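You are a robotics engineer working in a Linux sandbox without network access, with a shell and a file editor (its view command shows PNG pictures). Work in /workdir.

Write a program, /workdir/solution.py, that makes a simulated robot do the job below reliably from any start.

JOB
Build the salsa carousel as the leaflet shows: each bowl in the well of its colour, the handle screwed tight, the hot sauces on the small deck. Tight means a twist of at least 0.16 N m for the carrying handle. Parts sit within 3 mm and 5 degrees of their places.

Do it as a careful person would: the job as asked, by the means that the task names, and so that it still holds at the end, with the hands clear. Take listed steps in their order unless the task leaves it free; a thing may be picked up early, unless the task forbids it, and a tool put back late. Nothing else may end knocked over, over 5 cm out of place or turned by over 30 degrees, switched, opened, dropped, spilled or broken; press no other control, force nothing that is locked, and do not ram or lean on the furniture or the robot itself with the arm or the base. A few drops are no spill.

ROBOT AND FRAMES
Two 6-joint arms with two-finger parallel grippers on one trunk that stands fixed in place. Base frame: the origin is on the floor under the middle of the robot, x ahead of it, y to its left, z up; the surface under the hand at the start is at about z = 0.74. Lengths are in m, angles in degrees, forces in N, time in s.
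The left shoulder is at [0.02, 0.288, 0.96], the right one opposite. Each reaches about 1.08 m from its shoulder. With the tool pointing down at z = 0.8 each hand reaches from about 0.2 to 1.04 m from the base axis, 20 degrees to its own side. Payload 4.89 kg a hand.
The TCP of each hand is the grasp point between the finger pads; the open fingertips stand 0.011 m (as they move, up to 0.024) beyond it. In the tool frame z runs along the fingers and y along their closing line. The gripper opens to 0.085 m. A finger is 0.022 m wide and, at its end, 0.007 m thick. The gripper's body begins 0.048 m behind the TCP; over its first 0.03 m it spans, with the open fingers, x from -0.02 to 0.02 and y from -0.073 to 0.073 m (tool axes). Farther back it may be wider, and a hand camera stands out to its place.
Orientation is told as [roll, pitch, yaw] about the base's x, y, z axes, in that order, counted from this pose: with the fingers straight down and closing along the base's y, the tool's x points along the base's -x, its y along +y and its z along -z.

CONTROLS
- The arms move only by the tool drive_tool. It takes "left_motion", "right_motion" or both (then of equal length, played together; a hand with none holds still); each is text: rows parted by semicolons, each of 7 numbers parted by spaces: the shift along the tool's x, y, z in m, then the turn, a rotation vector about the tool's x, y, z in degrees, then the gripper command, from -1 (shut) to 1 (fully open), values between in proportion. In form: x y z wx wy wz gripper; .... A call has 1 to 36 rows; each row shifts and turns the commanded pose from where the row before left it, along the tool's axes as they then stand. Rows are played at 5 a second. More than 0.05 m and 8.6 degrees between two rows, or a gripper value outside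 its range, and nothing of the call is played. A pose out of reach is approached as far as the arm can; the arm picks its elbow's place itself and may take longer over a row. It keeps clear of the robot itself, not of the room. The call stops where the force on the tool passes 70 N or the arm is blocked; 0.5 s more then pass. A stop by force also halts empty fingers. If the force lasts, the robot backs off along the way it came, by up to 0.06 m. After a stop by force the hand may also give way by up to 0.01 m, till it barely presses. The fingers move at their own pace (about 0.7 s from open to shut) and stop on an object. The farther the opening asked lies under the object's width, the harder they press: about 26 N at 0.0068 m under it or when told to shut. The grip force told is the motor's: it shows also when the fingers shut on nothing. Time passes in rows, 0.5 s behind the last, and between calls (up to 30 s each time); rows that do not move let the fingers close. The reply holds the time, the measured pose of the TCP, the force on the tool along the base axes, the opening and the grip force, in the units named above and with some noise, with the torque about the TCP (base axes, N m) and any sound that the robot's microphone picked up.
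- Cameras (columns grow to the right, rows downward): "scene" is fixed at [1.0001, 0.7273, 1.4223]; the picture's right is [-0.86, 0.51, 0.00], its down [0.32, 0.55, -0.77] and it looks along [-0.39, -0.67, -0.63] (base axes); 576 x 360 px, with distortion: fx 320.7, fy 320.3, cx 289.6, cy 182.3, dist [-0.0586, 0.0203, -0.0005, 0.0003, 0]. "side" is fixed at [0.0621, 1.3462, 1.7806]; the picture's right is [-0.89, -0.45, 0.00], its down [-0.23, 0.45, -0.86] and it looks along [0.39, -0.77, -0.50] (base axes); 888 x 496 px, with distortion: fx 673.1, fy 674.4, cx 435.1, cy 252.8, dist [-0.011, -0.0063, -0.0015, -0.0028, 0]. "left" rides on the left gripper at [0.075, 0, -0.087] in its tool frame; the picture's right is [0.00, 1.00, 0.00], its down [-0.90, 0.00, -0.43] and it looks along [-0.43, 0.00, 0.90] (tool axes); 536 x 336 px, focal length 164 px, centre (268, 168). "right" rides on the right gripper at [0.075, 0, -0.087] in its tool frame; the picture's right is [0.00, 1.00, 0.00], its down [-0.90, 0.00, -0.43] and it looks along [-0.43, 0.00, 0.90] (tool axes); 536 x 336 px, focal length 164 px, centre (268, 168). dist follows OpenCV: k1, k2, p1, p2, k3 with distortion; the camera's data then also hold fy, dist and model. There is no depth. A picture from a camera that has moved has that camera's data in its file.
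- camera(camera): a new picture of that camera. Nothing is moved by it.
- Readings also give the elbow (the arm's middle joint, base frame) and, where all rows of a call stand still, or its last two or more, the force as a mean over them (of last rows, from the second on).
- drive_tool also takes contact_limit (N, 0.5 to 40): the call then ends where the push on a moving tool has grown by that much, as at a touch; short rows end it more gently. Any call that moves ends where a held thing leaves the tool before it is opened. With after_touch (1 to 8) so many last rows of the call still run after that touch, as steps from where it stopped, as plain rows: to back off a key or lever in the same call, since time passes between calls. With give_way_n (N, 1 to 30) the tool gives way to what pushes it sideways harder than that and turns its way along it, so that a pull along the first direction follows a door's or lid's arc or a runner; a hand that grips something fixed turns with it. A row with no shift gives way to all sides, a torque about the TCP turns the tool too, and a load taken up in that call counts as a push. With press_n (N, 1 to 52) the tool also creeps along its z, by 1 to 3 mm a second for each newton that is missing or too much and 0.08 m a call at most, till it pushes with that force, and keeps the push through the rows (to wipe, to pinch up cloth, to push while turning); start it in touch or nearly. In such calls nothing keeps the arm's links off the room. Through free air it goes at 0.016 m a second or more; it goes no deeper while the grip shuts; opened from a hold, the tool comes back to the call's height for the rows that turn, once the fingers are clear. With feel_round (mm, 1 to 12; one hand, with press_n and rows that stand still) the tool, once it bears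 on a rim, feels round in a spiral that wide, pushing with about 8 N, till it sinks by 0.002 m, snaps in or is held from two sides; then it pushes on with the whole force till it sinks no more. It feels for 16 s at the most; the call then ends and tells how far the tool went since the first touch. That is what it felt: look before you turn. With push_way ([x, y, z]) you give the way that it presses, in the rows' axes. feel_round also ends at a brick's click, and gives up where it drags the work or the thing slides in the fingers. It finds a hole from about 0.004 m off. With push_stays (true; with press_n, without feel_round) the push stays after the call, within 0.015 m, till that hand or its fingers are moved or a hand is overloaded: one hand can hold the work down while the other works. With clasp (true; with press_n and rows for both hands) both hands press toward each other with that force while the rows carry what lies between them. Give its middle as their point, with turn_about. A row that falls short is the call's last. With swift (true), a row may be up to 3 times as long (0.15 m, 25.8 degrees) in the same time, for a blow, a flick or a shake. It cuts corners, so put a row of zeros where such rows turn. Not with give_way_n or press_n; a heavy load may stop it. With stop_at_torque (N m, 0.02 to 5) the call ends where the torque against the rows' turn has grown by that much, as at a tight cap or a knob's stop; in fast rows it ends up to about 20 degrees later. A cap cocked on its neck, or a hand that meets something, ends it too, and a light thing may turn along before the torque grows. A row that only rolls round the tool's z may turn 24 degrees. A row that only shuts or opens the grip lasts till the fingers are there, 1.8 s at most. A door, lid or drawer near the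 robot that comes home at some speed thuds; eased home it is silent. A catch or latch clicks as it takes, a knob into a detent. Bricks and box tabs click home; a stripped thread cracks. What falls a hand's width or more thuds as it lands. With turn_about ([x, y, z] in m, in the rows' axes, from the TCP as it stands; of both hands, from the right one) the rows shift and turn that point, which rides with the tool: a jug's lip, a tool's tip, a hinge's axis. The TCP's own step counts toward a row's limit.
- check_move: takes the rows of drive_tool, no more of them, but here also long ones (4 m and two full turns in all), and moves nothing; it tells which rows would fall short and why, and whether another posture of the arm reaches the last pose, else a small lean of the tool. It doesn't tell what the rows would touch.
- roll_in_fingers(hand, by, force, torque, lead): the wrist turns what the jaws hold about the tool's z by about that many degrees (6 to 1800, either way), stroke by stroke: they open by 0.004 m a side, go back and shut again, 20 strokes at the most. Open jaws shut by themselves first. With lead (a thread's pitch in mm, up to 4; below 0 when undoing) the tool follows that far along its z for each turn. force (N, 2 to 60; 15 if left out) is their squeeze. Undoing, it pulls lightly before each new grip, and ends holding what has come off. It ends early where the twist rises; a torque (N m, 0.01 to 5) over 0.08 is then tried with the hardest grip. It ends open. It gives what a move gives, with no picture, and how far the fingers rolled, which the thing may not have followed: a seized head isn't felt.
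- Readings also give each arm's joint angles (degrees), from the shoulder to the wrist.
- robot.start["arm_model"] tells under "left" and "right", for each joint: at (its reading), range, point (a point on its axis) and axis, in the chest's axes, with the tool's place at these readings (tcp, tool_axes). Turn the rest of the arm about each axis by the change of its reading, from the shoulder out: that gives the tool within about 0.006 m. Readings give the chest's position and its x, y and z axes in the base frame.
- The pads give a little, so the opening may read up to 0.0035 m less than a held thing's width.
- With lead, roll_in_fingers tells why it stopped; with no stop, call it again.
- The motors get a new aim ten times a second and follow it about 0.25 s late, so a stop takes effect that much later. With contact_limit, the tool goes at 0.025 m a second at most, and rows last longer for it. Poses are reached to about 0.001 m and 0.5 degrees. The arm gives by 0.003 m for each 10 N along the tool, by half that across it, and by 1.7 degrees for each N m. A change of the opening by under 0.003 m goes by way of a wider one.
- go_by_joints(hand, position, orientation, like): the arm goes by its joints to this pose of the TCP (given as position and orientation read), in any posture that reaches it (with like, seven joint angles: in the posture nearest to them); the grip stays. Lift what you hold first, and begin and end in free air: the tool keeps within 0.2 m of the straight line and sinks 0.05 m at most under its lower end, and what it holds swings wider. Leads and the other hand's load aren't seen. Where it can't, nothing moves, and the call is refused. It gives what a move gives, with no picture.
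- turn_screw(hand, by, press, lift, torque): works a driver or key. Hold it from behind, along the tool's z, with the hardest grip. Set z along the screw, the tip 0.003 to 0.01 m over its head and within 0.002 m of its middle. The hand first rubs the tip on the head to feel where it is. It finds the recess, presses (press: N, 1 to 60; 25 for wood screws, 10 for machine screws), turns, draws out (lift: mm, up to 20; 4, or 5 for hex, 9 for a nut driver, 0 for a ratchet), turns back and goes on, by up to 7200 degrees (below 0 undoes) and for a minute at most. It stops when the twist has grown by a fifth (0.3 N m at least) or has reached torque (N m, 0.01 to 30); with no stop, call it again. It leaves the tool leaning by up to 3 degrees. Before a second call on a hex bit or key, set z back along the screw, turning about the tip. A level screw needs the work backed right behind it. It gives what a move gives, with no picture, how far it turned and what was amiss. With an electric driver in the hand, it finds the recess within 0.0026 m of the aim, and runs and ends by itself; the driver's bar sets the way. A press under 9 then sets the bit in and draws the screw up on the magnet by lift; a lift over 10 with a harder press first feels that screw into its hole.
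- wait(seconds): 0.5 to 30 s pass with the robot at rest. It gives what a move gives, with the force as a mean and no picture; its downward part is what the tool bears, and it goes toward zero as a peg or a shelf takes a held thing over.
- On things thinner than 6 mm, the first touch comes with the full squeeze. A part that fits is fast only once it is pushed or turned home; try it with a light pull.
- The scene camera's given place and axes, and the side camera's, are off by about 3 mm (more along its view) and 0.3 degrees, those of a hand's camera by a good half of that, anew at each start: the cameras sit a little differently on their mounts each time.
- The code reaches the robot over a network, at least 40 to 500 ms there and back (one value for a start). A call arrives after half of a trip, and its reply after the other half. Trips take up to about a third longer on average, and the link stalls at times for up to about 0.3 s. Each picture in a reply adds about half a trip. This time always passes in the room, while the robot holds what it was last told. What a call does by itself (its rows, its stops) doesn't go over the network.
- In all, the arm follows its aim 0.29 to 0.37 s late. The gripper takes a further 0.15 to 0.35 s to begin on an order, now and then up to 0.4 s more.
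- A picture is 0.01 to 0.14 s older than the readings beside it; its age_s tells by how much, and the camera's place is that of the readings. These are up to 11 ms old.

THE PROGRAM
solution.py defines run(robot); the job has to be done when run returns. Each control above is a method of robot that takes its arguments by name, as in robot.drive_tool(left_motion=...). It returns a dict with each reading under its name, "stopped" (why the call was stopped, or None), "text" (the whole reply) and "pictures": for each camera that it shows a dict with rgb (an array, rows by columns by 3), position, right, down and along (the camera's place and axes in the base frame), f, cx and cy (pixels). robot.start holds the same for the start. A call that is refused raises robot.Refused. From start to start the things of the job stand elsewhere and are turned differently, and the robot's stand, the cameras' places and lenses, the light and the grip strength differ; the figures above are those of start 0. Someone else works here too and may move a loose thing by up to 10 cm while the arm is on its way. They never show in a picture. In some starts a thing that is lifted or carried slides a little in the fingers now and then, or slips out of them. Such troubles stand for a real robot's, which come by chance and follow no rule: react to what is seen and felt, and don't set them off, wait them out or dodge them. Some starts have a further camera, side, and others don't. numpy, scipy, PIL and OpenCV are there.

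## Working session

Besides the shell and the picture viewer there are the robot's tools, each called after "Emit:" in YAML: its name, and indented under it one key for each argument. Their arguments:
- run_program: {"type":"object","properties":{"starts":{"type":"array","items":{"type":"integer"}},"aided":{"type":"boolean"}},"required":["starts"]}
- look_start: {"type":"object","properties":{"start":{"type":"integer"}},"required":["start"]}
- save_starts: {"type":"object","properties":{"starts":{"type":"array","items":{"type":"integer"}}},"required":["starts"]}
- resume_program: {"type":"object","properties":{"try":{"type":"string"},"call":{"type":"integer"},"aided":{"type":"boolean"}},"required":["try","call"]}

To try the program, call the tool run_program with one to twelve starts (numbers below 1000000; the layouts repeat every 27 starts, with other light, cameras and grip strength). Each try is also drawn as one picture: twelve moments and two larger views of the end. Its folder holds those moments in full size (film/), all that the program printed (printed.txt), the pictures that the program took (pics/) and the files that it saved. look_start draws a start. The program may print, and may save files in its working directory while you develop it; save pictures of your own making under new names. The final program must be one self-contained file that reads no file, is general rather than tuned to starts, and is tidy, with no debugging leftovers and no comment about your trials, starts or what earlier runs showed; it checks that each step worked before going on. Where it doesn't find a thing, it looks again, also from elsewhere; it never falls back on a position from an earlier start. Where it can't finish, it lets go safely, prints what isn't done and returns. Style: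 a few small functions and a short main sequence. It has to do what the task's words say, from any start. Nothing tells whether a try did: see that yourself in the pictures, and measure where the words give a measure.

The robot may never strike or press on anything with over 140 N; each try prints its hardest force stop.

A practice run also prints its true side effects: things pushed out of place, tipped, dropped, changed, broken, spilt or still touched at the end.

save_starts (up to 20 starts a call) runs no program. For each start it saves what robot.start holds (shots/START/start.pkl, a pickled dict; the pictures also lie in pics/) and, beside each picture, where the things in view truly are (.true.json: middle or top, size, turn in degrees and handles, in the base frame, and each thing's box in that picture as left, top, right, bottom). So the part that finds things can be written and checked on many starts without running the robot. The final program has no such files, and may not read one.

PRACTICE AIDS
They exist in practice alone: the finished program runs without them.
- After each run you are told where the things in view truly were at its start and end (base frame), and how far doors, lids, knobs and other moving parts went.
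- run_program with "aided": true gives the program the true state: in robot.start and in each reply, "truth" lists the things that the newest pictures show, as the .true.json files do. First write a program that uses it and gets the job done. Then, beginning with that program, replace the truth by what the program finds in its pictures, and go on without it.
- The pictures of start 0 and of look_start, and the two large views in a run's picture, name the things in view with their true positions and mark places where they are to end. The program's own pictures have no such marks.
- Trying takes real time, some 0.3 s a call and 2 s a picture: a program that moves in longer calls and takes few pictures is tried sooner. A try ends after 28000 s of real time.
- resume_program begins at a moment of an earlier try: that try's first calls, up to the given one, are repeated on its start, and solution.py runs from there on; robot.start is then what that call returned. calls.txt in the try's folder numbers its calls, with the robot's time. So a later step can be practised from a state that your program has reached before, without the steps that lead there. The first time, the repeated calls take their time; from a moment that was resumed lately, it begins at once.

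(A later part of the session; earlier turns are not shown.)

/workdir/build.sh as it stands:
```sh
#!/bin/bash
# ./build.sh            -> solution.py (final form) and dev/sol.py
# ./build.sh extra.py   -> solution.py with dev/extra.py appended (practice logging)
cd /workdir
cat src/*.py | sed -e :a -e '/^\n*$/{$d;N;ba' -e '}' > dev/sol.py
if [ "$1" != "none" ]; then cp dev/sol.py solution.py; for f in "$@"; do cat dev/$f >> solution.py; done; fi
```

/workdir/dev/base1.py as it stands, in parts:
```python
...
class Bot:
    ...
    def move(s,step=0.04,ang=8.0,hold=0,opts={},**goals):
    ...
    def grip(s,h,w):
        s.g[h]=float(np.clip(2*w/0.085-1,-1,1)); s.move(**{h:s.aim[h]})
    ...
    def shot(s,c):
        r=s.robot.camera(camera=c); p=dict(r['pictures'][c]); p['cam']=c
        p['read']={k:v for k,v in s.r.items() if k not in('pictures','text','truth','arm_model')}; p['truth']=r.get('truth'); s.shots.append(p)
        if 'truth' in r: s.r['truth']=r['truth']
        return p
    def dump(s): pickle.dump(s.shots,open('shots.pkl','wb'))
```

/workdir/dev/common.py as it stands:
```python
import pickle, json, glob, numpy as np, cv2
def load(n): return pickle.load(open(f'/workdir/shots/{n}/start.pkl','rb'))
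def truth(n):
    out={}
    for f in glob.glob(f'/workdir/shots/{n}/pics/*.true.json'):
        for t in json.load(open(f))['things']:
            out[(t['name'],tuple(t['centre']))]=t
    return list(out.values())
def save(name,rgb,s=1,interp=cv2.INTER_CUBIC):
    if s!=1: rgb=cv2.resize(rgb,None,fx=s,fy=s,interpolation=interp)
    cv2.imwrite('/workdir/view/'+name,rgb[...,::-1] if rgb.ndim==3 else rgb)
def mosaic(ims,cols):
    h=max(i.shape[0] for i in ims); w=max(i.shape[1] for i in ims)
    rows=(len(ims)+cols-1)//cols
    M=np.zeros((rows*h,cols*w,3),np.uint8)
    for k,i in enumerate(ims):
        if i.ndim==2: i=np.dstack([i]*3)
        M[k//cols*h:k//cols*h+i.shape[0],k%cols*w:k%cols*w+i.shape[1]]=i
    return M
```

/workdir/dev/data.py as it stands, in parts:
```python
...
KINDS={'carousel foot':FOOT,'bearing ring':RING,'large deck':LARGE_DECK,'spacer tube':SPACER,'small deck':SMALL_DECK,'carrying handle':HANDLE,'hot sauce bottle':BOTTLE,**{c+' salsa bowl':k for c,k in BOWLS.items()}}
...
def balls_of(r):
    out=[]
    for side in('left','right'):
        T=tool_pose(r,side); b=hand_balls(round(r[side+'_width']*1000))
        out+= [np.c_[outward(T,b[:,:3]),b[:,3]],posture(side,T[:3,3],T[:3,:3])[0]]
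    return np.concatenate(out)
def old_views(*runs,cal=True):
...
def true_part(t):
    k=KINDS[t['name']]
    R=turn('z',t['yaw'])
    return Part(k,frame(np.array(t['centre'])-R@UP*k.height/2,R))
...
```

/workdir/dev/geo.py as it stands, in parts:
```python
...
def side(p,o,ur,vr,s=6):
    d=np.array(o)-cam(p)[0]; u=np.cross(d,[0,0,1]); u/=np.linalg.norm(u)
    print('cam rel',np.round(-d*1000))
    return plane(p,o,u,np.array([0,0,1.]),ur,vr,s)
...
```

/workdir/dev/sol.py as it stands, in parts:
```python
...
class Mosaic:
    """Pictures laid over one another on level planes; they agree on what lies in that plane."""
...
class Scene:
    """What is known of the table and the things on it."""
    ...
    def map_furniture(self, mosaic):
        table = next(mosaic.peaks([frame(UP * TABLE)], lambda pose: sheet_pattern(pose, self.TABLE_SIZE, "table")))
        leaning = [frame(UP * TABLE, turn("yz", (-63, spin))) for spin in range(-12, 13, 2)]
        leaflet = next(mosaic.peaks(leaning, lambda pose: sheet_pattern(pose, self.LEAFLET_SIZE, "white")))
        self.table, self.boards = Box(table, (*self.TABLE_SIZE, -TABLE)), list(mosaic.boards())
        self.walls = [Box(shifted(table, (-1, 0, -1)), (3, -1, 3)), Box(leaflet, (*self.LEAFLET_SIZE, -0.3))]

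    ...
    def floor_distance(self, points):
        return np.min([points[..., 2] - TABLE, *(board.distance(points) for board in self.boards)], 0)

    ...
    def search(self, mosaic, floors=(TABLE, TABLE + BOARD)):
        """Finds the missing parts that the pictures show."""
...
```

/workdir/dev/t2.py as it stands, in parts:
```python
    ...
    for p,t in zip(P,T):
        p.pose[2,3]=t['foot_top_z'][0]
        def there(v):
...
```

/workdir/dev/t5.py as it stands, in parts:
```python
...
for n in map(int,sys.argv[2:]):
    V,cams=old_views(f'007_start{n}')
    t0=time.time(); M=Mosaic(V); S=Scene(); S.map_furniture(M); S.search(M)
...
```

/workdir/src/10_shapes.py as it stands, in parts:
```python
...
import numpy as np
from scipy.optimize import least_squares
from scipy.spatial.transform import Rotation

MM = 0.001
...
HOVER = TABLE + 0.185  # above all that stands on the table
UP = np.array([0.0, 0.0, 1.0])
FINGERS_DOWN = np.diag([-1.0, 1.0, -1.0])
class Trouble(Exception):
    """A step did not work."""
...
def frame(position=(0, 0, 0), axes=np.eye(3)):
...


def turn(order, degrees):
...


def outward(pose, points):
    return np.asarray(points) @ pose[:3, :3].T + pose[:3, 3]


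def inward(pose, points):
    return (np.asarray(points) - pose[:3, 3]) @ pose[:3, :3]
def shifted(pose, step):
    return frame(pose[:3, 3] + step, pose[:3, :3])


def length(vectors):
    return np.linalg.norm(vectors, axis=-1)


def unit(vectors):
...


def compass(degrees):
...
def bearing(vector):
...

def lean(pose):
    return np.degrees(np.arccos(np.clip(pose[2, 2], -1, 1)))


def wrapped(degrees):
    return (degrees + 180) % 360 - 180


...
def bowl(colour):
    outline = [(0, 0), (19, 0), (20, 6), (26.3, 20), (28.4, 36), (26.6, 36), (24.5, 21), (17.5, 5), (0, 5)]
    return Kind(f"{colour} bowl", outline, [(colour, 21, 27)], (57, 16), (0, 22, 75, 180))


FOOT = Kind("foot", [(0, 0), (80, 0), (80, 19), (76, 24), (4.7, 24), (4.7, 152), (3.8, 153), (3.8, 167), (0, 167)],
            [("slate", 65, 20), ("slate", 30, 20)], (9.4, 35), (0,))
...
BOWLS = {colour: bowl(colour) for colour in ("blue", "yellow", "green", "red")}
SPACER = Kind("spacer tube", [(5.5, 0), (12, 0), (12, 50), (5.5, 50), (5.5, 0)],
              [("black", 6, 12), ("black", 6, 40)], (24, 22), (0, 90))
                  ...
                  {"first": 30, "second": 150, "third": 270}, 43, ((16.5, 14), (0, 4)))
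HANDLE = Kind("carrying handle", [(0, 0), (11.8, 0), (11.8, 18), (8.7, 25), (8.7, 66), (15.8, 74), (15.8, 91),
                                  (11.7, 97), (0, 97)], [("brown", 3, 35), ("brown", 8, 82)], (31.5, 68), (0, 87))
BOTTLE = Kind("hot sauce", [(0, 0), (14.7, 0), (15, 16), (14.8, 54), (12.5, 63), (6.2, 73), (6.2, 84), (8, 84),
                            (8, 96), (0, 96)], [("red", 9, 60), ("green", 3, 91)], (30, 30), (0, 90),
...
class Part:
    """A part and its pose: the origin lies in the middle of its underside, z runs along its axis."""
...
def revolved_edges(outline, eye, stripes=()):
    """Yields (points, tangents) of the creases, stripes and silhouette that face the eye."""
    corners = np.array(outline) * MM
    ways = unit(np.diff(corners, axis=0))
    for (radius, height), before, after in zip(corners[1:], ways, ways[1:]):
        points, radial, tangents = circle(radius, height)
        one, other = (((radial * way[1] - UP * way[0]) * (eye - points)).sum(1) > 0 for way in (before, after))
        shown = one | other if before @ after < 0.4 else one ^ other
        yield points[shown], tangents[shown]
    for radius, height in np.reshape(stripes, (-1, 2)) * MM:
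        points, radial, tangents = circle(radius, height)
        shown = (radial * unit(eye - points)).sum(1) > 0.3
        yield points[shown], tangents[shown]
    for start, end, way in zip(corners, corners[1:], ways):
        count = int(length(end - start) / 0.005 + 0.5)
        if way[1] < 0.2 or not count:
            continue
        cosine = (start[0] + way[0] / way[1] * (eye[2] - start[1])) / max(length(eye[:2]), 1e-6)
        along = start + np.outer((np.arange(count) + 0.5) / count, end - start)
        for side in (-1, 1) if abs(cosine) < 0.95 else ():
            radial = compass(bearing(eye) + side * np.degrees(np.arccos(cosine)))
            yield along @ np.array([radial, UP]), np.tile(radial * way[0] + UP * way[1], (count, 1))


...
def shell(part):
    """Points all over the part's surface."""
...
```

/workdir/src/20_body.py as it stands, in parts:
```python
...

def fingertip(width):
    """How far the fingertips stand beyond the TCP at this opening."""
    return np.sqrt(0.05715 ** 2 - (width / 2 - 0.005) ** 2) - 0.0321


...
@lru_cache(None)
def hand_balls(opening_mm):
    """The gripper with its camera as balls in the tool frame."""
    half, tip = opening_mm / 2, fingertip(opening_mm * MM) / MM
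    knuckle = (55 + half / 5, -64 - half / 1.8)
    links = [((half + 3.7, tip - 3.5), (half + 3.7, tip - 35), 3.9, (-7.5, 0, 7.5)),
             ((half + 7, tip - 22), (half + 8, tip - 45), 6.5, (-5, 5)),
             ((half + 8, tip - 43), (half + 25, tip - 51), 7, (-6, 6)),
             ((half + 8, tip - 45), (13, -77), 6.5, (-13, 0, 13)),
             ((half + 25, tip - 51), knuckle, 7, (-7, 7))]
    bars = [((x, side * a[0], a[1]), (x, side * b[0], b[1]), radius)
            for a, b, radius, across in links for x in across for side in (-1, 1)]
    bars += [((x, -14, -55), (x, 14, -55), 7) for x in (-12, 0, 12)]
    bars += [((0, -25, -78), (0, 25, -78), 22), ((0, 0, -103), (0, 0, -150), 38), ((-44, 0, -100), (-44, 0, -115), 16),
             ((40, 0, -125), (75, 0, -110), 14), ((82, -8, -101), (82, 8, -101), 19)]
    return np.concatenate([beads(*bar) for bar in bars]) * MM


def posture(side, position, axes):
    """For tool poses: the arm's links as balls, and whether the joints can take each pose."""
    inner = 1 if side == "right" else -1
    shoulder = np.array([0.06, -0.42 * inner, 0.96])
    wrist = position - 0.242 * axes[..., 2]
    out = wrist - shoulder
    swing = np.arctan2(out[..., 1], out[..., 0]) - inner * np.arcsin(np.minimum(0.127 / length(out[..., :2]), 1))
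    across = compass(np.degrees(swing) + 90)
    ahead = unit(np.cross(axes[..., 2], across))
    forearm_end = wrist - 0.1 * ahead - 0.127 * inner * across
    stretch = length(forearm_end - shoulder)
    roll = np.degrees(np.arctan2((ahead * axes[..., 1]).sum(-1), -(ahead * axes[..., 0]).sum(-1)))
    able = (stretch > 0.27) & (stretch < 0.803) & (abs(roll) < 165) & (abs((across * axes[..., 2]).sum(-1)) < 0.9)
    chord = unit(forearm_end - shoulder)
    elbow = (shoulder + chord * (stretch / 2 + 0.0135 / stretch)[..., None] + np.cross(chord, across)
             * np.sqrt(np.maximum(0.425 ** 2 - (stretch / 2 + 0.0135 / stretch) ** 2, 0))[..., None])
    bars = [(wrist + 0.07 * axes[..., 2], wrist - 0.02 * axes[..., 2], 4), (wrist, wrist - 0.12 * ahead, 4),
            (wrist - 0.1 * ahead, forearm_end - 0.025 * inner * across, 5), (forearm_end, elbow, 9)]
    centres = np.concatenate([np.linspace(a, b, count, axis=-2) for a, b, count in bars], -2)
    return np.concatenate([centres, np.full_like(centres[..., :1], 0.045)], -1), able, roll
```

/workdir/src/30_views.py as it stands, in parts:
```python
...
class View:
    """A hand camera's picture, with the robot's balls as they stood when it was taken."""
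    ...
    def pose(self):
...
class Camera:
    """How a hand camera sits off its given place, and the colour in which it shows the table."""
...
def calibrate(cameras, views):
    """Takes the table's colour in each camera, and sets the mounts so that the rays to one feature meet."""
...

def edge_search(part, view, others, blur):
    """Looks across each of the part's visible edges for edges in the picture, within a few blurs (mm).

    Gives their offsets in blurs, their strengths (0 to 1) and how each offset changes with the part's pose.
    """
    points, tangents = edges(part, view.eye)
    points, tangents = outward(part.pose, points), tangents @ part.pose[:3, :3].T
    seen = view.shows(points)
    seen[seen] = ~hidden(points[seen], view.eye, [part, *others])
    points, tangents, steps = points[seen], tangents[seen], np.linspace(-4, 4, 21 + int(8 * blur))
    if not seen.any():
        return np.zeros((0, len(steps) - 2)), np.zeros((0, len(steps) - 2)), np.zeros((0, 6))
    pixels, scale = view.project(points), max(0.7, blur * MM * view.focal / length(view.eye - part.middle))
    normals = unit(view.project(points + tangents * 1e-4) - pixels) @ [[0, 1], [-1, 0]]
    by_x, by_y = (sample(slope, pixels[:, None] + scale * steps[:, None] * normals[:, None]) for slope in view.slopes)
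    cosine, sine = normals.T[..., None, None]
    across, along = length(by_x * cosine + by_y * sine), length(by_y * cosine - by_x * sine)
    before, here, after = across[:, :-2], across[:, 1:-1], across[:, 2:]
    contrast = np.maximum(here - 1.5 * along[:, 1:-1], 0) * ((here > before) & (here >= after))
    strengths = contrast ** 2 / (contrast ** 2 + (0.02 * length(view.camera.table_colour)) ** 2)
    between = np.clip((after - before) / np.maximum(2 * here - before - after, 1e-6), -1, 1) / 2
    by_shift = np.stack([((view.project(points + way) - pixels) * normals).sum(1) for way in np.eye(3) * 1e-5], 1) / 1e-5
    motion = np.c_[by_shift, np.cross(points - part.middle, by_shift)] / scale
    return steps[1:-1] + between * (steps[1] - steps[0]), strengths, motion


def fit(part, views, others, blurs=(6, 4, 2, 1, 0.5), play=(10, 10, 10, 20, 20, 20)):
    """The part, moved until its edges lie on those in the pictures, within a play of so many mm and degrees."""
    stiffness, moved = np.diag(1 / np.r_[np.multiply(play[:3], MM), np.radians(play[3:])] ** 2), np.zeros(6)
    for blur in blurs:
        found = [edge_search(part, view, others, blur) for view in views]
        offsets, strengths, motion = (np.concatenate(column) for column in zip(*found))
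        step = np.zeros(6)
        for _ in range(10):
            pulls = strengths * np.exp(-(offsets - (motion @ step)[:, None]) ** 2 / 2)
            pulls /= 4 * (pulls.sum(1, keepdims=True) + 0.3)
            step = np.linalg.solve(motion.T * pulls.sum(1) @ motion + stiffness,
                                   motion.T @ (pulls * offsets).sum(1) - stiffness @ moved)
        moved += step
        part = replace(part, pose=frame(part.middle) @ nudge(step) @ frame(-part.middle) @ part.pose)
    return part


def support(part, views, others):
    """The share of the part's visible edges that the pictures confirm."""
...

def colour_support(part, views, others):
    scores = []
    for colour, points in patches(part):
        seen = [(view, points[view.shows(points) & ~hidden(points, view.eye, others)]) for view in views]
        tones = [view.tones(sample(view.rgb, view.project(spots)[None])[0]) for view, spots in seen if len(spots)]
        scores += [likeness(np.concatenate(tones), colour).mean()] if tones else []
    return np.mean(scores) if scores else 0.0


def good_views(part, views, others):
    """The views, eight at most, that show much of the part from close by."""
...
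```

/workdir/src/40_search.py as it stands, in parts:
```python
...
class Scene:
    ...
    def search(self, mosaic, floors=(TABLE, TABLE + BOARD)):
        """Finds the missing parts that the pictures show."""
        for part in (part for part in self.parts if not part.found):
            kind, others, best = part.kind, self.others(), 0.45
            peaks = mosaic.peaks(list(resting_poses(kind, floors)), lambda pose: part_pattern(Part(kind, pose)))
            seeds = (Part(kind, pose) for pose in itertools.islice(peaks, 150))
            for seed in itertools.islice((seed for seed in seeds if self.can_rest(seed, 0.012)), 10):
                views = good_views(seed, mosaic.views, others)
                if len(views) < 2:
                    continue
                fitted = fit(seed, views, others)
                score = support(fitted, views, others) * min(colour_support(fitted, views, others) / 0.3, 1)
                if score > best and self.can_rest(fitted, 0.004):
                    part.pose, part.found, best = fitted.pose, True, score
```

View /workdir/view/a.png

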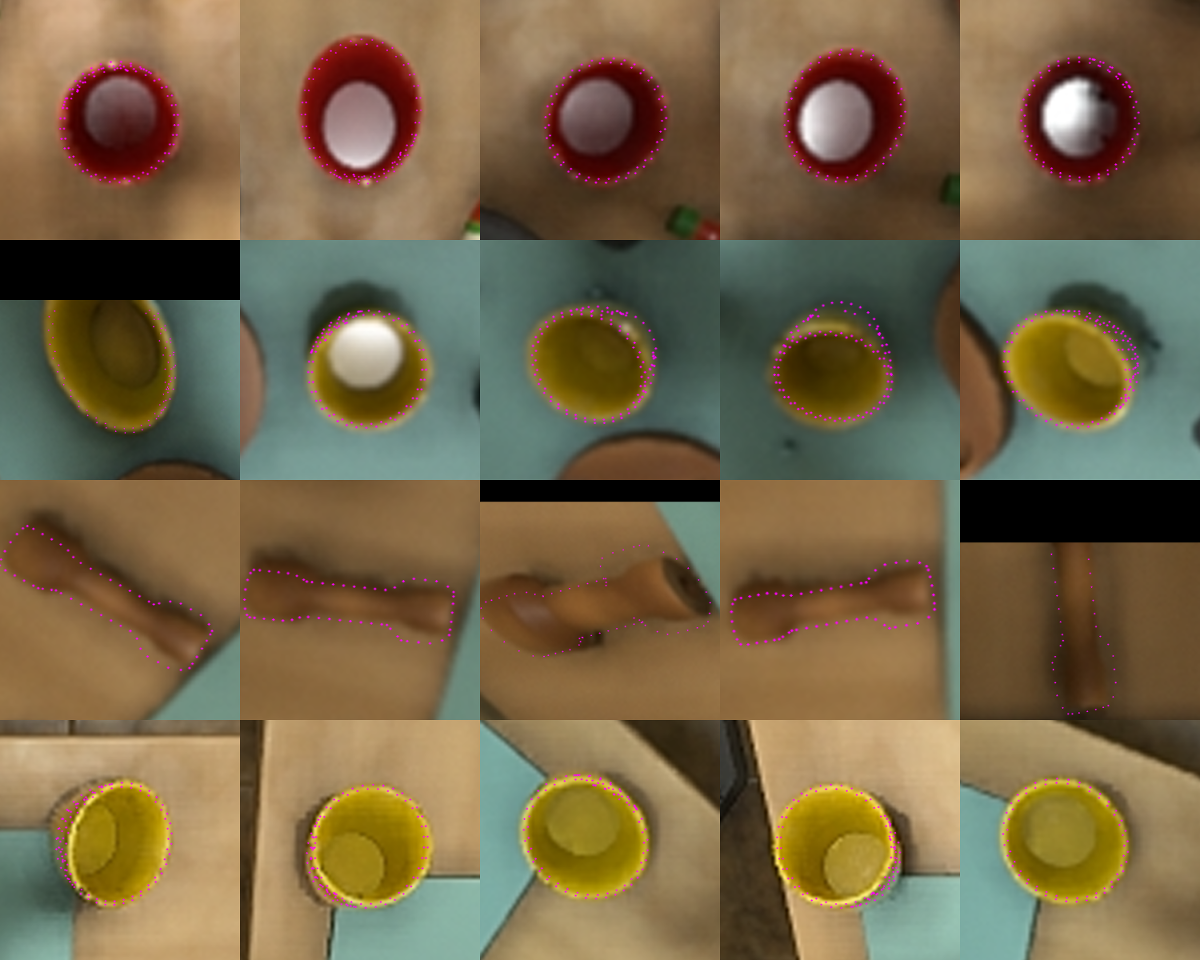

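```bash
cd /workdir && python3 - <<'EOF'
p='/workdir/src/10_shapes.py'
s=open(p).read()
s=s.replace("before @ after < 0.4","before @ after < 0.65").replace("(28.4, 36), (26.6, 36), (24.5, 21)","(28.3, 36), (24.5, 21)")
open(p,'w').write(s)
p='/workdir/src/30_views.py'
s=open(p).read()
s=s.replace('''def colour_support(''','''def best_fit(guesses, views, others, play=FREE):
    """The best confirmed fit from these guesses, coarse or fine, and its support."""
    fits = [fit(guess, views, others, blurs, play) for guess in guesses for blurs in ((7, 4, 2, 1, 0.5), (2, 1, 0.5))]
    return max(((part, support(part, views, others)) for part in fits), key=lambda scored: scored[1])


def colour_support(''').replace("blurs=(6, 4, 2, 1, 0.5), play=(10, 10, 10, 20, 20, 20)","blurs, play")
s=s.replace('''def edge_search(''','''FREE, RESTING = (10, 10, 10, 20, 20, 20), (10, 10, 0.05, 0.05, 0.05, 20)


def edge_search(''')
open(p,'w').write(s)
p='/workdir/src/40_search.py'
s=open(p).read()
s=s.replace('''                if len(views) < 2:
                    continue
                fitted = fit(seed, views, others)
                score = support(fitted, views, others) * min(colour_support(fitted, views, others) / 0.3, 1)
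''','''                if len(views) < 2 or best > 0.65:
                    continue
                reverse = Part(kind, frame(seed.middle, turn("z", 180)) @ frame(-seed.middle) @ seed.pose)
                fitted, score = best_fit([seed, reverse], views, others)
                score *= min(colour_support(fitted, views, others) / 0.25, 1)
''')
open(p,'w').write(s)
EOF
./build.sh none; cd dev; cat > t7.py <<'EOF'
from data import *
import sys
which=sys.argv[1:]
D={}
for n in (28,30,32,35,37,40,44,46,49):
    V,cams=old_views(f'007_start{n}')
    T=list({(t['name'],tuple(t['centre'])):t for v in V for t in v.shot['truth'] if t['name'] in KINDS and t['tilt']<1}.values())
    P=[true_part(t) for t in T]
    for p,t in zip(P,T):
        p.pose[2,3]=t['foot_top_z'][0]; nm=p.kind.name.split()[-1] if 'bowl' in p.kind.name else p.kind.name.split()[0]
        if nm not in which: continue
        o=[q for q in P if q is not p and length(q.middle-p.middle)<.15]; vs=good_views(p,V,o)[:6]
        if len(vs)>3: D.setdefault(nm,[]).append((fit(p,vs,o,(2,1,.5),(5,5,.001,.001,.001,5)),vs,o))
for nm,items in D.items():
    items=items[:14]; k=items[0][0].kind; out=np.array(k.outline,float)
    def score(out):
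        kk=replace(k,outline=out.tolist()); tot=0
        for p,vs,o in items:
            f=[edge_search(Part(kk,p.pose),v,[],.3) for v in vs]; off,st,_=(np.concatenate(c) for c in zip(*f)); tot+=(st*np.exp(-off**2)).max(1).mean()
        return tot/len(items)
    best=s0=score(out)
    for step in(1,.4):
        for i in range(1,len(out)-1):
            for ax in(0,1):
                if ax==1 and out[i,1]==0: continue
                for d in(step,-step):
                    for rep in range(2):
                        o2=out.copy(); o2[i,ax]+=d*(1+ax)*.6
                        if i==len(out)-2 and out[-1,0]==0: o2[-1,1]=o2[-2,1]
                        s=score(o2)
                        if s>best+.0007: best,out=s,o2
                        else: break
    print(nm,len(items),'%.3f->%.3f'%(s0,best),[(a,tuple(np.round(b,1).tolist())) for a,b in zip(k.outline,out) if not np.allclose(a,b)],flush=True)
    for kk in(k,replace(k,outline=out.tolist())):
        e=np.array([(lambda q:[(q.middle-p.middle)[2]*1000,lean(q.pose)])(fit(Part(kk,p.pose),vs,o,(2,1,.5),FREE)) for p,vs,o in items]); print('   dz,lean',e.mean(0),e.std(0))
EOF
export OMP_NUM_THREADS=1 OPENBLAS_NUM_THREADS=1; python3 t7.py bowl foot bearing & python3 t7.py carrying hot spacer; wait
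```

```text
foot 9 0.608->0.688 [((80, 0), (79.8, 0.0)), ((80, 19), (80.4, 19.0)), ((4.7, 24), (4.9, 24.0)), ((4.7, 152), (4.7, 150.8)), ((3.8, 153), (4.6, 153.0)), ((3.8, 167), (3.2, 166.3)), ((0, 167), (0.0, 166.3))]
   dz,lean [0.41 0.18] [0.69 0.14]
   dz,lean [-0.53  0.09] [0.38 0.05]
bearing 6 0.750->0.804 [((25, 0), (23.3, 0.0)), ((25, 10), (25.0, 9.5)), ((5.5, 10), (5.1, 9.5))]
hot 14 0.563->0.603 [((14.7, 0), (14.1, 0.0)), ((15, 16), (15.2, 13.6)), ((14.8, 54), (14.2, 54.0)), ((12.5, 63), (12.5, 62.5)), ((6.2, 73), (6.8, 73.0)), ((8, 84), (8.0, 84.5)), ((8, 96), (8.0, 95.5)), ((0, 96), (0.0, 95.5))]
   dz,lean [-1.11  1.07] [1.27 1.4 ]
   dz,lean [-0.69  0.57] [0.78 0.41]
bowl 14 0.472->0.541 [((19, 0), (17.8, 0.0)), ((20, 6), (20.6, 4.8)), ((26.3, 20), (26.7, 18.8)), ((28.3, 36), (27.5, 37.2)), ((24.5, 21), (23.3, 21.0)), ((17.5, 5), (18.1, 4.5)), ((0, 5), (0.0, 4.5))]
   dz,lean [-0.57  1.98] [0.68 1.08]
   dz,lean [0.3  1.48] [0.52 1.02]
   dz,lean [-0.14  0.3 ] [0.49 0.22]
   dz,lean [-0.24  0.23] [0.5  0.14]
carrying 8 0.659->0.729 [((11.8, 0), (11.4, 0.0)), ((11.8, 18), (11.0, 15.1)), ((8.7, 25), (8.9, 25.0)), ((8.7, 66), (8.1, 66.0)), ((15.8, 74), (15.6, 74.0)), ((15.8, 91), (15.6, 92.2)), ((11.7, 97), (12.3, 95.8)), ((0, 97), (0.0, 95.8))]
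   dz,lean [0.05 0.29] [0.49 0.23]
   dz,lean [-0.4   0.24] [0.53 0.12]
spacer 6 0.628->0.786 [((12, 0), (11.0, 0.0)), ((12, 50), (11.6, 49.3)), ((5.5, 50), (5.1, 49.5))]
   dz,lean [-0.24  1.1 ] [0.4  0.57]
   dz,lean [-0.13  0.38] [0.38 0.25]
```

```bash
cd /workdir && python3 - <<'EOF'
p='/workdir/src/10_shapes.py'
s=open(p).read()
s=s.replace("(19, 0), (20, 6), (26.3, 20), (28.3, 36), (24.5, 21), (17.5, 5), (0, 5)","(18.3, 0), (20.5, 5), (26.5, 19), (28, 36.5), (24, 21), (18, 4.5), (0, 4.5)")
s=s.replace("(80, 19), (76, 24)","(80, 19.5), (76, 24)")
s=s.replace("(11.8, 0), (11.8, 18), (8.7, 25), (8.7, 66), (15.8, 74), (15.8, 91)","(11.5, 0), (11.5, 16), (8.6, 25), (8.6, 66), (15.7, 74), (15.7, 91.5)").replace("(11.7, 97), (0, 97)","(12, 96.3), (0, 96.3)")
s=s.replace("(12, 0), (12, 50), (5.5, 50)","(11.8, 0), (11.8, 49.7), (5.5, 49.7)")
s=s.replace("(14.7, 0), (15, 16), (14.8, 54), (12.5, 63), (6.2, 73), (6.2, 84)","(14.5, 0), (15, 14), (14.7, 54), (12.5, 63), (6.5, 73), (6.2, 84)")
s=s.replace('''def outward(pose, points):
    return np.asarray(points) @ pose[:3, :3].T + pose[:3, 3]
''','''def outward(pose, points):
    """Points of a frame, or of each of many frames, in the outer frame."""
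    return np.asarray(points) @ pose[..., :3, :3].swapaxes(-1, -2) + pose[..., None, :3, 3].reshape(
        (3,) if pose.ndim == 2 else (*pose.shape[:-2], 1, 3))
''').replace('''    return np.asarray(points) @ pose[..., :3, :3].swapaxes(-1, -2) + pose[..., None, :3, 3].reshape(
        (3,) if pose.ndim == 2 else (*pose.shape[:-2], 1, 3))
''','''    origin = pose[:3, 3] if pose.ndim == 2 else pose[..., None, :3, 3]
    return np.asarray(points) @ pose[..., :3, :3].swapaxes(-1, -2) + origin
''').replace("    return frame(pose[:3, 3] + step, pose[:3, :3])\n","    return frame(step) @ pose\n")
s=s.replace('''def lean(pose):
    return np.degrees(np.arccos(np.clip(pose[2, 2], -1, 1)))


def wrapped(degrees):
    return (degrees + 180) % 360 - 180
''','''def lean(pose, away_from=UP):
    return np.degrees(np.arccos(np.clip(pose[..., :3, 2] @ away_from, -1, 1)))


def angle_between(pose, other):
    return np.degrees(np.arccos(np.clip((pose[..., :3, :3] * other[..., :3, :3]).sum((-1, -2)) / 2 - 0.5, -1, 1)))


def swing(start, end):
    """The shortest turn from one direction to another."""
    return Rotation.from_rotvec(unit(np.cross(start, end)) * np.arccos(np.clip(start @ end, -1, 1)))


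def spins(step):
    return np.array([frame(axes=turn("z", angle)) for angle in range(0, 360, step)])
''')
s=s.replace("    return np.linalg.norm(vectors, axis=-1)\n",'    return np.sqrt(np.einsum("...i,...i", vectors, vectors))\n')
s=s.replace("from scipy.optimize import least_squares\n","from scipy.optimize import least_squares\nfrom scipy.spatial.distance import cdist\n")
s=s.replace("UP = np.array","OPEN = 0.085\nUP = np.array")
open(p,'w').write(s)

p='/workdir/src/20_body.py'
s=open(p).read()
a=s.index("def posture")
s=s[:a]+'''def posture(side, poses):
    """For tool poses: the middles of the balls that fill the arm, and the strain, infinite where out of reach."""
    inner, along = 1 if side == "right" else -1, poses[..., :3, 2]
    shoulder, wrist = SHOULDERS[side], poses[..., :3, 3] - 0.242 * along
    out = wrist - shoulder
    slew = np.arctan2(out[..., 1], out[..., 0]) - inner * np.arcsin(np.minimum(0.127 / length(out[..., :2]), 1))
    across = compass(np.degrees(slew) + 90)
    ahead, sideways = unit(np.cross(along, across)), abs((across * along).sum(-1))
    forearm_end = wrist - 0.1 * ahead - 0.127 * inner * across
    stretch, chord = length(forearm_end - shoulder), unit(forearm_end - shoulder)
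    halfway = (stretch / 2 + 0.0135 / stretch)[..., None]
    elbow = shoulder + chord * halfway + np.cross(chord, across) * np.sqrt(np.maximum(0.425 ** 2 - halfway ** 2, 0))
    bars = [(wrist + 0.07 * along, wrist - 0.02 * along, 4), (wrist, wrist - 0.12 * ahead, 4),
            (wrist - 0.1 * ahead, forearm_end - 0.025 * inner * across, 5), (forearm_end, elbow, 9)]
    roll = np.degrees(np.arctan2((ahead * poses[..., :3, 1]).sum(-1), -(ahead * poses[..., :3, 0]).sum(-1)))
    loads = np.array([0.27 / stretch, (stretch / 0.805) ** 3, abs(roll) / 165, sideways / 0.9])
    strain = np.where(loads.max(0) < 1, 3 * (loads ** 6).sum(0), np.inf)
    return np.concatenate([np.linspace(a, b, count, axis=-2) for a, b, count in bars], -2), strain


'''
s=s.replace('''def fingertip(width)''','''SHOULDERS = {"left": np.array([0.06, 0.42, 0.96]), "right": np.array([0.06, -0.42, 0.96])}
LINK_RADIUS = 0.045
CAMERA_PLACE = np.array([0.075, 0, -0.087])


def fingertip(width)''')
s=s.replace("def hand_balls(opening_mm):","def hand_balls(opening):").replace("half, tip = opening_mm / 2, fingertip(opening_mm * MM) / MM","half, tip = opening / 2 / MM, fingertip(opening) / MM")
open(p,'w').write(s)
p='/workdir/dev/data.py'
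s=open(p).read()
s=s.replace("hand_balls(round(r[side+'_width']*1000))","hand_balls(r[side+'_width'])").replace("posture(side,T[:3,3],T[:3,:3])[0]","np.insert(posture(side,T)[0],3,.045,axis=1)")
open(p,'w').write(s)
EOF
cat > src/50_hands.py <<'EOF'
# ---------------------------------------------------------------- moving a hand

class Hand:
    def __init__(self, robot, side, readings):
        self.robot, self.side, self.readings = robot, side, readings
        self.camera, self.other, self.opening = Camera(), None, OPEN
        self.held, self.hold = None, None

    def read(self, name):
        return np.array(self.readings[f"{self.side}_{name}"])

    @property
    def pose(self):
        return frame(self.read("position"), turn("xyz", self.read("orientation")) @ FINGERS_DOWN)

    @property
    def balls(self):
        own, arm = hand_balls(float(self.read("width"))), posture(self.side, self.pose)[0]
        return np.r_[np.c_[outward(self.pose, own[:, :3]), own[:, 3]], np.insert(arm, 3, LINK_RADIUS, axis=1)]

    def picture(self):
        picture = self.robot.camera(camera=self.side)["pictures"][self.side]
        return View(picture, self.camera, np.r_[self.balls, self.other.balls])

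    def rows(self, poses):
        steps = np.linalg.inv([self.pose, *poses[:-1]]) @ poses
        rows = np.c_[steps[:, :3, 3], Rotation.from_matrix(steps[:, :3, :3]).as_rotvec(degrees=True)]
        text = "; ".join(" ".join(f"{value:.5f}" for value in (*row, 2 * self.opening / OPEN - 1)) for row in rows)
        return {f"{self.side}_motion": text}

    def command(self, control, **arguments):
        """Calls one of the robot's controls; tells why it stopped early, if it did."""
        try:
            self.readings.update(getattr(self.robot, control)(**arguments))
        except self.robot.Refused as refusal:
            raise Trouble(f"the robot refused a move: {refusal}") from refusal
        for hand in (self, self.other):
            hand.follow_load()
        return self.readings["stopped"]

    def follow_load(self):
        part = self.held
        if part:
            part.pose = self.pose @ self.hold
            if self.read("width") < 0.4 * part.kind.grip[0] * MM or self.read("grip_force") < 5:
                self.held, part.found = None, False
                raise Trouble(f"the {part.kind.name} slipped out of the fingers")

    def drive(self, poses, **options):
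        for first in range(0, len(poses), 36):
            chunk = np.array(poses[first:first + 36])
            stopped = self.command("drive_tool", **self.rows(chunk), **options)
            if stopped or "press_n" not in options and length((self.pose - chunk[-1])[:3, 3]) > 0.02:
                return stopped or "the arm fell short"
        return None

    def can_follow(self, poses):
        every = len(poses) // 36 + 1
        try:
            reply = self.robot.check_move(**self.rows(poses[::-every][::-1]))
        except self.robot.Refused:
            return False
        return "short" not in reply["text"]

    def go_straight(self, goal, step=0.01, **options):
        return self.drive(path(coordinates(self.pose), coordinates(goal, near=self.pose), step=step), **options)

    def feel_to(self, goal, limit=4):
        """Moves slowly; tells whether a touch ended the move."""
        return bool(self.go_straight(goal, 0.005, contact_limit=limit))

    def settle(self, goal):
        for _ in range(6):
            miss = (goal - self.pose)[:3, 3]
            if length(miss * (1, 1, 0.3)) < 0.5 * MM and angle_between(goal, self.pose) < 0.4:
                return
            self.go_straight(shifted(goal, -0.2 * miss), 0.005)

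    def set_opening(self, opening):
        self.opening = min(opening, OPEN)
        self.drive([self.pose])


def coordinates(pose, near=None):
    """A tool pose as position, swing from the vertical and yaw; the yaw lies within half a turn of near's."""
    tip = swing(-UP, pose[:3, 2])
    yaw, about = bearing(tip.inv().apply(-pose[:3, 0])), 0 if near is None else coordinates(near)[5]
    return np.r_[pose[:3, 3], tip.as_rotvec(degrees=True)[:2], about + (yaw - about + 180) % 360 - 180]


def tool_pose(x, y, z, about_x=0, about_y=0, yaw=0):
    tip = Rotation.from_rotvec((about_x, about_y, 0), degrees=True).as_matrix()
    return frame((x, y, z), tip @ turn("z", yaw) @ FINGERS_DOWN)


def path(*stations, step):
    """Tool poses, a row apart, through stations given as coordinates."""
    poses = []
    for start, end in zip(stations, stations[1:]):
        way = end - start
        count = int(max(length(way[:3]) / step, (length(way[3:5]) + abs(way[5])) / min(400 * step, 8))) + 1
        poses += [tool_pose(*station) for station in np.linspace(start, end, count + 1)[1:]]
    return np.array(poses)


EOF
cat > src/60_plans.py <<'EOF'
# ---------------------------------------------------------------- choosing poses and routes

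GRIP_TILTS = (0, 15, 25, 35, 45, 60, 75, 90, -15, -30, -45, -60, -75, -90)
FINGER_ROOM = 0.016


def clearance(scene, hand, poses, opening, part=None, hold=None):
    """For tool poses: the least gap of hand, arm and held part from the walls, the other parts and the other arm."""
    balls, links = hand_balls(opening), posture(hand.side, poses)[0]
    if hold is not None:
        balls = np.r_[balls, np.insert(shell(Part(part.kind, hold))[::2], 3, 0, axis=1)]
    middles, other = outward(poses, balls[:, :3]), hand.other.balls
    other = other[(other[:, 3] > 0.01) | (np.arange(len(other)) % 15 == 0)]

    def from_other_arm(points):
        return (cdist(points.reshape(-1, 3), other[:, :3]) - other[:, 3]).min(1).reshape(points.shape[:-1])

    gaps = [scene.distance(middles, part) - balls[:, 3], from_other_arm(middles[:, ::3]) - balls[::3, 3] - 0.03,
            np.minimum(scene.distance(links, part), scene.floor_distance(links)) - LINK_RADIUS - 0.015,
            from_other_arm(links) - LINK_RADIUS - 0.03]
    return np.concatenate(gaps, 1).min(1)


def risk(gaps):
    return np.where(gaps > 1.5 * MM, 0.04 / np.clip(gaps, MM, 0.04), np.inf)


def hover(pose, opening, part=None, hold=None):
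    """The pose, raised till the hand and what it holds are above the things on the table."""
    balls = hand_balls(opening)
    lowest = (outward(pose, balls[:, :3])[..., 2] - balls[:, 3]).min(-1)
    if hold is not None:
        lowest = np.minimum(lowest, outward(pose, shell(Part(part.kind, hold)))[..., 2].min(-1))
    raised = pose.copy()
    raised[..., 2, 3] += np.maximum(HOVER - lowest, 0)
    return raised


def shaft_costs(scene, hand, poses, part, rise):
    """What it costs to come straight down on the part to these tool poses, and to leave the same way."""
    opening, costs = part.kind.grip[0] * MM + FINGER_ROOM, (lean(poses, -UP) / 35) ** 2
    costs += np.maximum(*(posture(hand.side, shifted(poses, UP * height))[1] for height in (0, rise)))
    gaps = np.where(np.isfinite(costs), 1.0, 0.0)
    for height in rise * np.array([0, 0.12, 0.3, 0.6, 1]):
        left = gaps > 0
        gaps[left] = np.minimum(gaps[left], clearance(scene, hand, shifted(poses[left], UP * height), opening, part))
    return costs + risk(gaps)


def grips(kind):
    """Tool poses in the part's frame, by tilt and by spin; the fingers close across the part's axis."""
    (width, low), poses = np.array(kind.grip) * MM, []
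    for tilt in GRIP_TILTS:
        axes = turn("y", -tilt) @ FINGERS_DOWN
        corner = (0.01 - fingertip(width)) * axes[2, 2] + 0.011 * abs(axes[0, 2])
        poses.append(spins(15) @ frame(UP * (low + corner) - 0.01 * axes[:, 2], axes))
    return np.array(poses)


def finger_lifts(scene, part, poses):
    """How far each grasp must be raised so that the hand clears the table, the boards and the part itself."""
    width, lifts = part.kind.grip[0] * MM, np.full(len(poses), np.inf)
    wide, shut = hand_balls(width + FINGER_ROOM), hand_balls(width)
    for lift in np.linspace(0, min(part.kind.height / 2, 0.01), 6):
        left = np.flatnonzero(np.isinf(lifts) & (lean(poses, -UP) < 80))
        raised = shifted(poses[left], UP * lift)
        gaps = [(distance(outward(raised, balls[:, :3])) - balls[:, 3]).min(1) for distance, balls in
                ((scene.floor_distance, wide), (scene.floor_distance, shut), (part.distance, wide))]
        lifts[left[np.min(gaps, 0) > 1.4 * MM]] = lift
    return lifts


def rise_from(pose):
    return max(HOVER - pose[2, 3], 0.04)


def choose_grasps(scene, hands, part, goal, spin_step, failed=()):
    """Yields (hand, grip), the best first, that serve both to pick the part up and to set it on its goal."""
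    options, choices = grips(part.kind), []
    flat = options.reshape(-1, 4, 4)
    lifts = finger_lifts(scene, part, part.pose @ flat)
    usable, picks = np.isfinite(lifts), part.pose @ flat
    picks[usable, 2, 3] += lifts[usable]
    for hand in hands:
        placing = shaft_costs(scene, hand, goal @ flat, part, rise_from(goal))
        placing = placing.reshape(len(options), -1, spin_step // 15).min(1, keepdims=True).repeat(360 // spin_step, 1)
        costs = placing.ravel() + 3 * lifts / min(part.kind.height / 2, 0.01)
        costs[usable] += shaft_costs(scene, hand, picks[usable], part, rise_from(part.pose))
        costs += sum(6 * (angle_between(picks, pose) < 40) for pose in failed)
        costs += 4 * length(part.base - SHOULDERS[hand.side])
        choices += [(cost, hand, pick) for cost, pick in zip(costs, picks) if np.isfinite(cost)]
    for _, hand, pick in sorted(choices, key=lambda choice: choice[0]):
        yield hand, np.linalg.inv(part.pose) @ pick


def choose_placings(scene, hand, goal, spin_step):
    """The goal's spins, the best first, at which the hand can set down what it holds."""
    poses = goal @ spins(spin_step)
    tools = poses @ np.linalg.inv(hand.hold)
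    costs = shaft_costs(scene, hand, tools, hand.held, rise_from(goal)) + angle_between(tools, hand.pose) / 200
    return [poses[number] for number in np.argsort(costs) if np.isfinite(costs[number])]


def routes(scene, hand, goal):
    """Yields lists of stations from the hand to the goal, the plainest first."""
    start, near, home = coordinates(hand.pose), coordinates(goal, near=hand.pose), coordinates(parking(scene, hand))
    for end in (near, near - (0, 0, 0, 0, 0, np.sign(near[5] - start[5]) * 360)):
        yield start, end
        yield start, np.r_[start[:3], end[3:]], end
        yield start, np.r_[end[:3], start[3:]], end
        for height in max(start[2], end[2]) + np.array([0, 0.05, 0.1]):
            over_start, over_end = (np.r_[station[:2], height, station[3:]] for station in (start, end))
            middle = (over_start + over_end) / 2
            yield start, over_start, over_end, end
            yield start, middle - (0.12, 0, 0, 0, 0, 0), end
            yield start, over_start, np.r_[home[:2], height, 0, 0, middle[5]], over_end, end


def find_route(scene, hand, goal):
    """Poses along the roomiest route that the arm can follow, or None."""
    def gaps(poses):
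        return clearance(scene, hand, poses, float(hand.read("width")), hand.held, hand.hold if hand.held else None)

    at_ends, options = gaps(np.array([hand.pose, goal])).min(), []
    for stations in routes(scene, hand, goal):
        poses = path(*stations, step=0.02)
        strain = posture(hand.side, poses)[1]
        gap = gaps(poses).min() if np.isfinite(strain[np.argmax(np.isfinite(strain)):]).all() else -1
        if gap > min(at_ends - 0.004, 0.01):
            options.append((len(poses) + 3000 * max(min(at_ends - 0.004, 0.03) - gap, 0), stations))
    for _, stations in sorted(options, key=lambda option: option[0])[:5]:
        poses = path(*stations, step=0.025 if hand.held else 0.04)
        if hand.can_follow(poses):
            return poses
    return None


def travel(scene, hand, goal):
    """Takes the hand through free air to the goal; tells whether there was a way."""
    poses = find_route(scene, hand, goal)
    stopped = poses is not None and hand.drive(poses)
    if stopped:
        raise Trouble(f"the {hand.side} arm was stopped on its way: {stopped}")
    return poses is not None


def parking(scene, hand):
    front, wall = scene.table.pose[:2, 3]
    return tool_pose(0.36, max(wall + 0.25, -0.4) if hand.side == "right" else 0.45, 1.08)


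def park(scene, hand):
    goal = parking(scene, hand)
    if length((goal - hand.pose)[:3, 3]) > 0.02 and not travel(scene, hand, goal):
        raise Trouble(f"the {hand.side} arm found no way out of the work")


@lru_cache(None)
def viewpoints():
    """Tool poses whose camera has the origin in the middle of the picture's free part."""
    tips = [(0, 0)] + [tuple(compass(way)[:2] * angle) for angle in (20, 35, 50) for way in range(0, 360, 30)]
    return np.array([tool_pose(0, 0, 0, *tip, yaw) @ frame(-CAMERA_PLACE - UP * distance)
                     for distance in (0.28, 0.33, 0.4) for tip in tips for yaw in range(-150, 151, 30)])


def look_at(scene, hand, target, preference):
    """A picture of the target from the best reachable viewpoint, as a list; preference gives costs for tool poses."""
    poses = shifted(viewpoints(), target)
    costs = posture(hand.side, poses)[1] + preference(poses) + 12 * length(outward(poses, CAMERA_PLACE[None])[:, 0] - target)
    usable = np.isfinite(costs) & (hover(poses, OPEN)[:, 2, 3] < poses[:, 2, 3] + 0.005)
    poses, costs = poses[usable], costs[usable] + risk(clearance(scene, hand, poses[usable], OPEN) - 0.01)
    for number in np.argsort(costs)[:18:3]:
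        if np.isfinite(costs[number]) and travel(scene, hand, poses[number]):
            return [hand.picture()]
    return []


EOF
cat > src/70_job.py <<'EOF'
# ---------------------------------------------------------------- looking round

def first_look(scene, hands):
    """Turns both hands on the spot and finds the furniture."""
    views = []
    for hand in hands:
        start = hand.pose
        for angle in (0, 70, -70):
            hand.go_straight(start @ frame(axes=turn("z", angle)), 0.04)
            views.append(hand.picture())
    calibrate([hand.camera for hand in hands], views)
    scene.map_furniture(Mosaic(views))
    return views


def sweep(scene, hands, yaws=(-60, 0, 60)):
    """Pictures of the whole table, each hand taking its own side."""
    views, yaws = [], itertools.cycle(yaws)
    for hand in hands:
        park(scene, hand.other)
        for column, across in enumerate((0.68, 0.88, 1.08) if hand.side == "left" else (0.12, 0.3, 0.5)):
            for deep in (0.06, 0.2, 0.34, 0.5)[::(-1) ** column]:
                wish = tool_pose(0, 0, 0, yaw=next(yaws))
                target = outward(scene.table.pose, (deep, across, 0))
                if scene.distance(target[None], *scene.parts)[0] > 0:
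                    views += look_at(scene, hand, target, lambda poses: angle_between(poses, wish) / 15)
    return views


def survey(scene, hands):
    views = first_look(scene, hands) + sweep(scene, hands)
    calibrate([hand.camera for hand in hands], views)
    mosaic = Mosaic(views)
    scene.map_furniture(mosaic)
    scene.search(mosaic)


def run(robot):
    readings, scene = dict(robot.start), Scene()
    left, right = hands = Hand(robot, "left", readings), Hand(robot, "right", readings)
    left.other, right.other = right, left
    survey(scene, hands)
    return scene, hands
EOF
cat > dev/log.py <<'EOF'


# ================= practice logging (not part of the final program)
import pickle, time, traceback, builtins
np.set_printoptions(suppress=True, precision=1, linewidth=200)
_LOG = open('log.txt', 'w'); _SHOTS = []; _STATE = {}; _T0 = time.time()
def log(*a): builtins.print('%4d %5.0f' % (_STATE.get('n', 0), _STATE.get('clock', 0)), *a, file=_LOG, flush=True)
def print(*a): builtins.print(*a); log('PRINT', *a)
class _Spy:
    def __init__(s, robot): s._r = robot; s.start = robot.start; s.Refused = robot.Refused; _STATE['read'] = dict(robot.start)
    def __getattr__(s, name):
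        def call(**k):
            _STATE['n'] = _STATE.get('n', 0) + 1
            try: r = getattr(s._r, name)(**k)
            except s.Refused as e: log('REFUSED', name, str(e)[:300]); raise
            if name == 'camera':
                p = dict(r['pictures'][k['camera']]); p['cam'] = k['camera']; p['truth'] = r.get('truth'); p['n'] = _STATE['n']
                p['read'] = {a: b for a, b in _STATE['read'].items() if a.startswith(('left_', 'right_'))}
                p['rgb'] = cv2.imencode('.png', np.asarray(p['rgb'], np.uint8))[1]
                sc = _STATE.get('scene'); p['parts'] = sc and [(q.pose, q.found, q.built_in) for q in sc.parts]
                p['mounts'] = {h.side: (h.camera.mount, h.camera.table_colour) for h in _STATE.get('hands', ())}
                p['furniture'] = sc and sc.table and [[(b.pose, b.size) for b in g] for g in ([sc.table], sc.boards, sc.walls)]
                _SHOTS.append(p); log('  picture', len(_SHOTS) - 1, k['camera'])
                if r.get('truth'): _STATE['truth'] = [t for q in _SHOTS[-3:] for t in q['truth'] or []]
            elif name == 'check_move':
                if 'short' in r['text'] or not _STATE.get('cm'): log('  check', {a: b for a, b in r.items() if a not in ('truth',)}); _STATE['cm'] = 1
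            else:
                _STATE['read'].update(r); _STATE['clock'] = r['clock']; h = k.get('hand') or ('left' if 'left_motion' in k else 'right')
                rows = np.array([[float(v) for v in x.split()] for x in k.get(h + '_motion', '0 0 0 0 0 0 0').split(';')])
                extra = {a: b for a, b in r.items() if a not in ('stopped', 'text', 'clock', 'truth', 'pictures', 'chest position', 'chest axes') and not a.startswith(('left_', 'right_')) and 'joints allow' not in a}
                log(' ', h[0], name[:5], '%dx %.0fmm' % (len(rows), np.linalg.norm(rows[:, :3], axis=1).sum() * 1000), {a: b for a, b in k.items() if 'motion' not in a} or '', np.array(r[h + '_position']) * 1000, np.array(r[h + '_orientation']),
                    'F', np.array(r[h + '_ft_force']), 'Tz', r[h + '_ft_torque'][2], 'w', r[h + '_width'], r[h + '_grip_force'], r['stopped'] or '', extra or '')
            return r
        return call
def _trace(name):
    f = globals()[name]
    def g(*a, **k):
        log(name.upper(), *[x.kind.name if isinstance(x, Part) else x.side for x in a if isinstance(x, (Part, Hand))])
        return f(*a, **k)
    globals()[name] = g
for _n in ('sweep', 'pick_up', 'set_down', 'set_aside', 'insert', 'tighten', 'locate', 'recover', 'draw_foot_near', 'inspect', 'turn_over'):
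    if _n in globals(): _trace(_n)
def _err(p):
    names = {'foot': 'carousel foot', 'hot sauce': 'hot sauce bottle'}
    T = [t for t in _STATE.get('truth', []) if t['name'].replace('salsa ', '') == names.get(p.kind.name, p.kind.name)]
    if not T: return ''
    t = min(T[::-1], key=lambda t: round(length(p.middle - t['centre']), 2)); return 'TRUE err %s tilt %s' % ((p.middle - t['centre']) * 1000, t['tilt'])
def _show(p): return '%-15s' % p.kind.name + (' %s lean %.1f %s' % (p.base * 1000, lean(p.pose), _err(p)) if p.found else ' LOST')
_init, _hinit, _search, _best = Scene.__init__, Hand.__init__, Scene.search, best_fit
def _i(s): _init(s); _STATE['scene'] = s
def _hi(s, *a): _hinit(s, *a); _STATE.setdefault('hands', []).append(s)
def _s(s, *a, **k):
    lost = [p for p in s.parts if not p.found]; _STATE['quiet'] = 1; _search(s, *a, **k); _STATE['quiet'] = 0
    for p in lost: log('  search', _show(p))
def best_fit(guesses, views, *a, **k):
    q, score = _best(guesses, views, *a, **k)
    if not _STATE.get('quiet'): log('    fit', _show(replace(q, found=True)), 'moved', (q.base - guesses[0].base) * 1000, 'sup %.2f' % score, len(views), 'views')
    return q, score
Scene.__init__, Hand.__init__, Scene.search = _i, _hi, _s
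_run = run
def run(robot):
    try: _STATE['out'] = _run(_Spy(robot)); globals().get('_after', lambda r: 0)(_Spy(robot))
    except Exception: print(traceback.format_exc()[-1200:])
    finally:
        pickle.dump(_SHOTS, open('shots.pkl', 'wb')); print('END calls', _STATE['n'], 'pics', len(_SHOTS), 'real %.0f cpu %.0f' % (time.time() - _T0, time.process_time()))
EOF
cat > dev/probe1.py <<'EOF'
def _after(robot):
    scene,hands=_STATE['out']; h=hands[1]
    for g in (tool_pose(1.1,-.3,1.1),tool_pose(.36,.43,1.08),tool_pose(.1,0,1.0),tool_pose(.5,-.3,1.0,0,100),tool_pose(.5,-.3,1.1,yaw=179)):
        P=path(coordinates(h.pose),coordinates(g),step=.04)
        log(robot.check_move(**h.rows(P[::-2][::-1])))
EOF
./build.sh log.py probe1.py; cd dev; export OMP_NUM_THREADS=1 OPENBLAS_NUM_THREADS=1;  python3 t5.py a.png 36 40 & python3 t5.py b.png 45 51; wait
```

```text
36 26s [ 0.5  -0.63] [array([0.3 , 0.34]), array([0.34, 0.26])]  foo .4/.73/.93 lar 1.3/.76/.82 sma .7/.76/.43 blu .7/.73/.91 yel 2.2/.60/.44 gre 1.3/.73/.51 red 1.8/.62/.58 hot .5/.72/.57 hot .3/.69/.54 hot .5/.67/.52 car 1.3/.59/.69 spa 1.2/.67/.79 bea 1.3/.82/.97
45 34s [ 0.45 -0.63] [array([0.26, 0.34]), array([0.34, 0.3 ])]  foo .9/.79/.92 MISSING large deck sma 1.0/.77/.52 blu 1.1/.66/.89 yel .8/.70/.51 gre .9/.68/.54 red 1.6/.76/.55 hot .9/.73/.35 hot 1.4/.65/.58 hot .7/.58/.72 car .5/.71/.63 spa .5/.86/.64 bea 1.0/.89/.95
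40 27s [ 0.6  -0.63] [array([0.34, 0.26]), array([0.34, 0.3 ])]  foo .8/.79/.91 MISSING large deck sma 1.1/.82/.40 blu 1.2/.73/.89 yel 2.5/.78/.34 gre 1.5/.71/.54 red 1.0/.80/.40 hot .8/.70/.71 hot .7/.74/.59 hot 1.0/.71/.60 car 1.1/.85/.65 spa 1.0/.83/.75 bea 1.2/.90/.94
51 27s [ 0.5  -0.58] [array([0.3 , 0.34]), array([0.26, 0.34])]  foo .5/.71/.96 lar .5/.76/.78 sma .6/.69/.42 blu 1.0/.61/.90 yel 1.3/.63/.52 gre .6/.67/.40 red .6/.78/.45 hot 1.2/.70/.65 hot .7/.75/.47 hot 1.1/.62/.29 car .3/.62/.61 spa .5/.76/.59 bea .9/.83/.97
```

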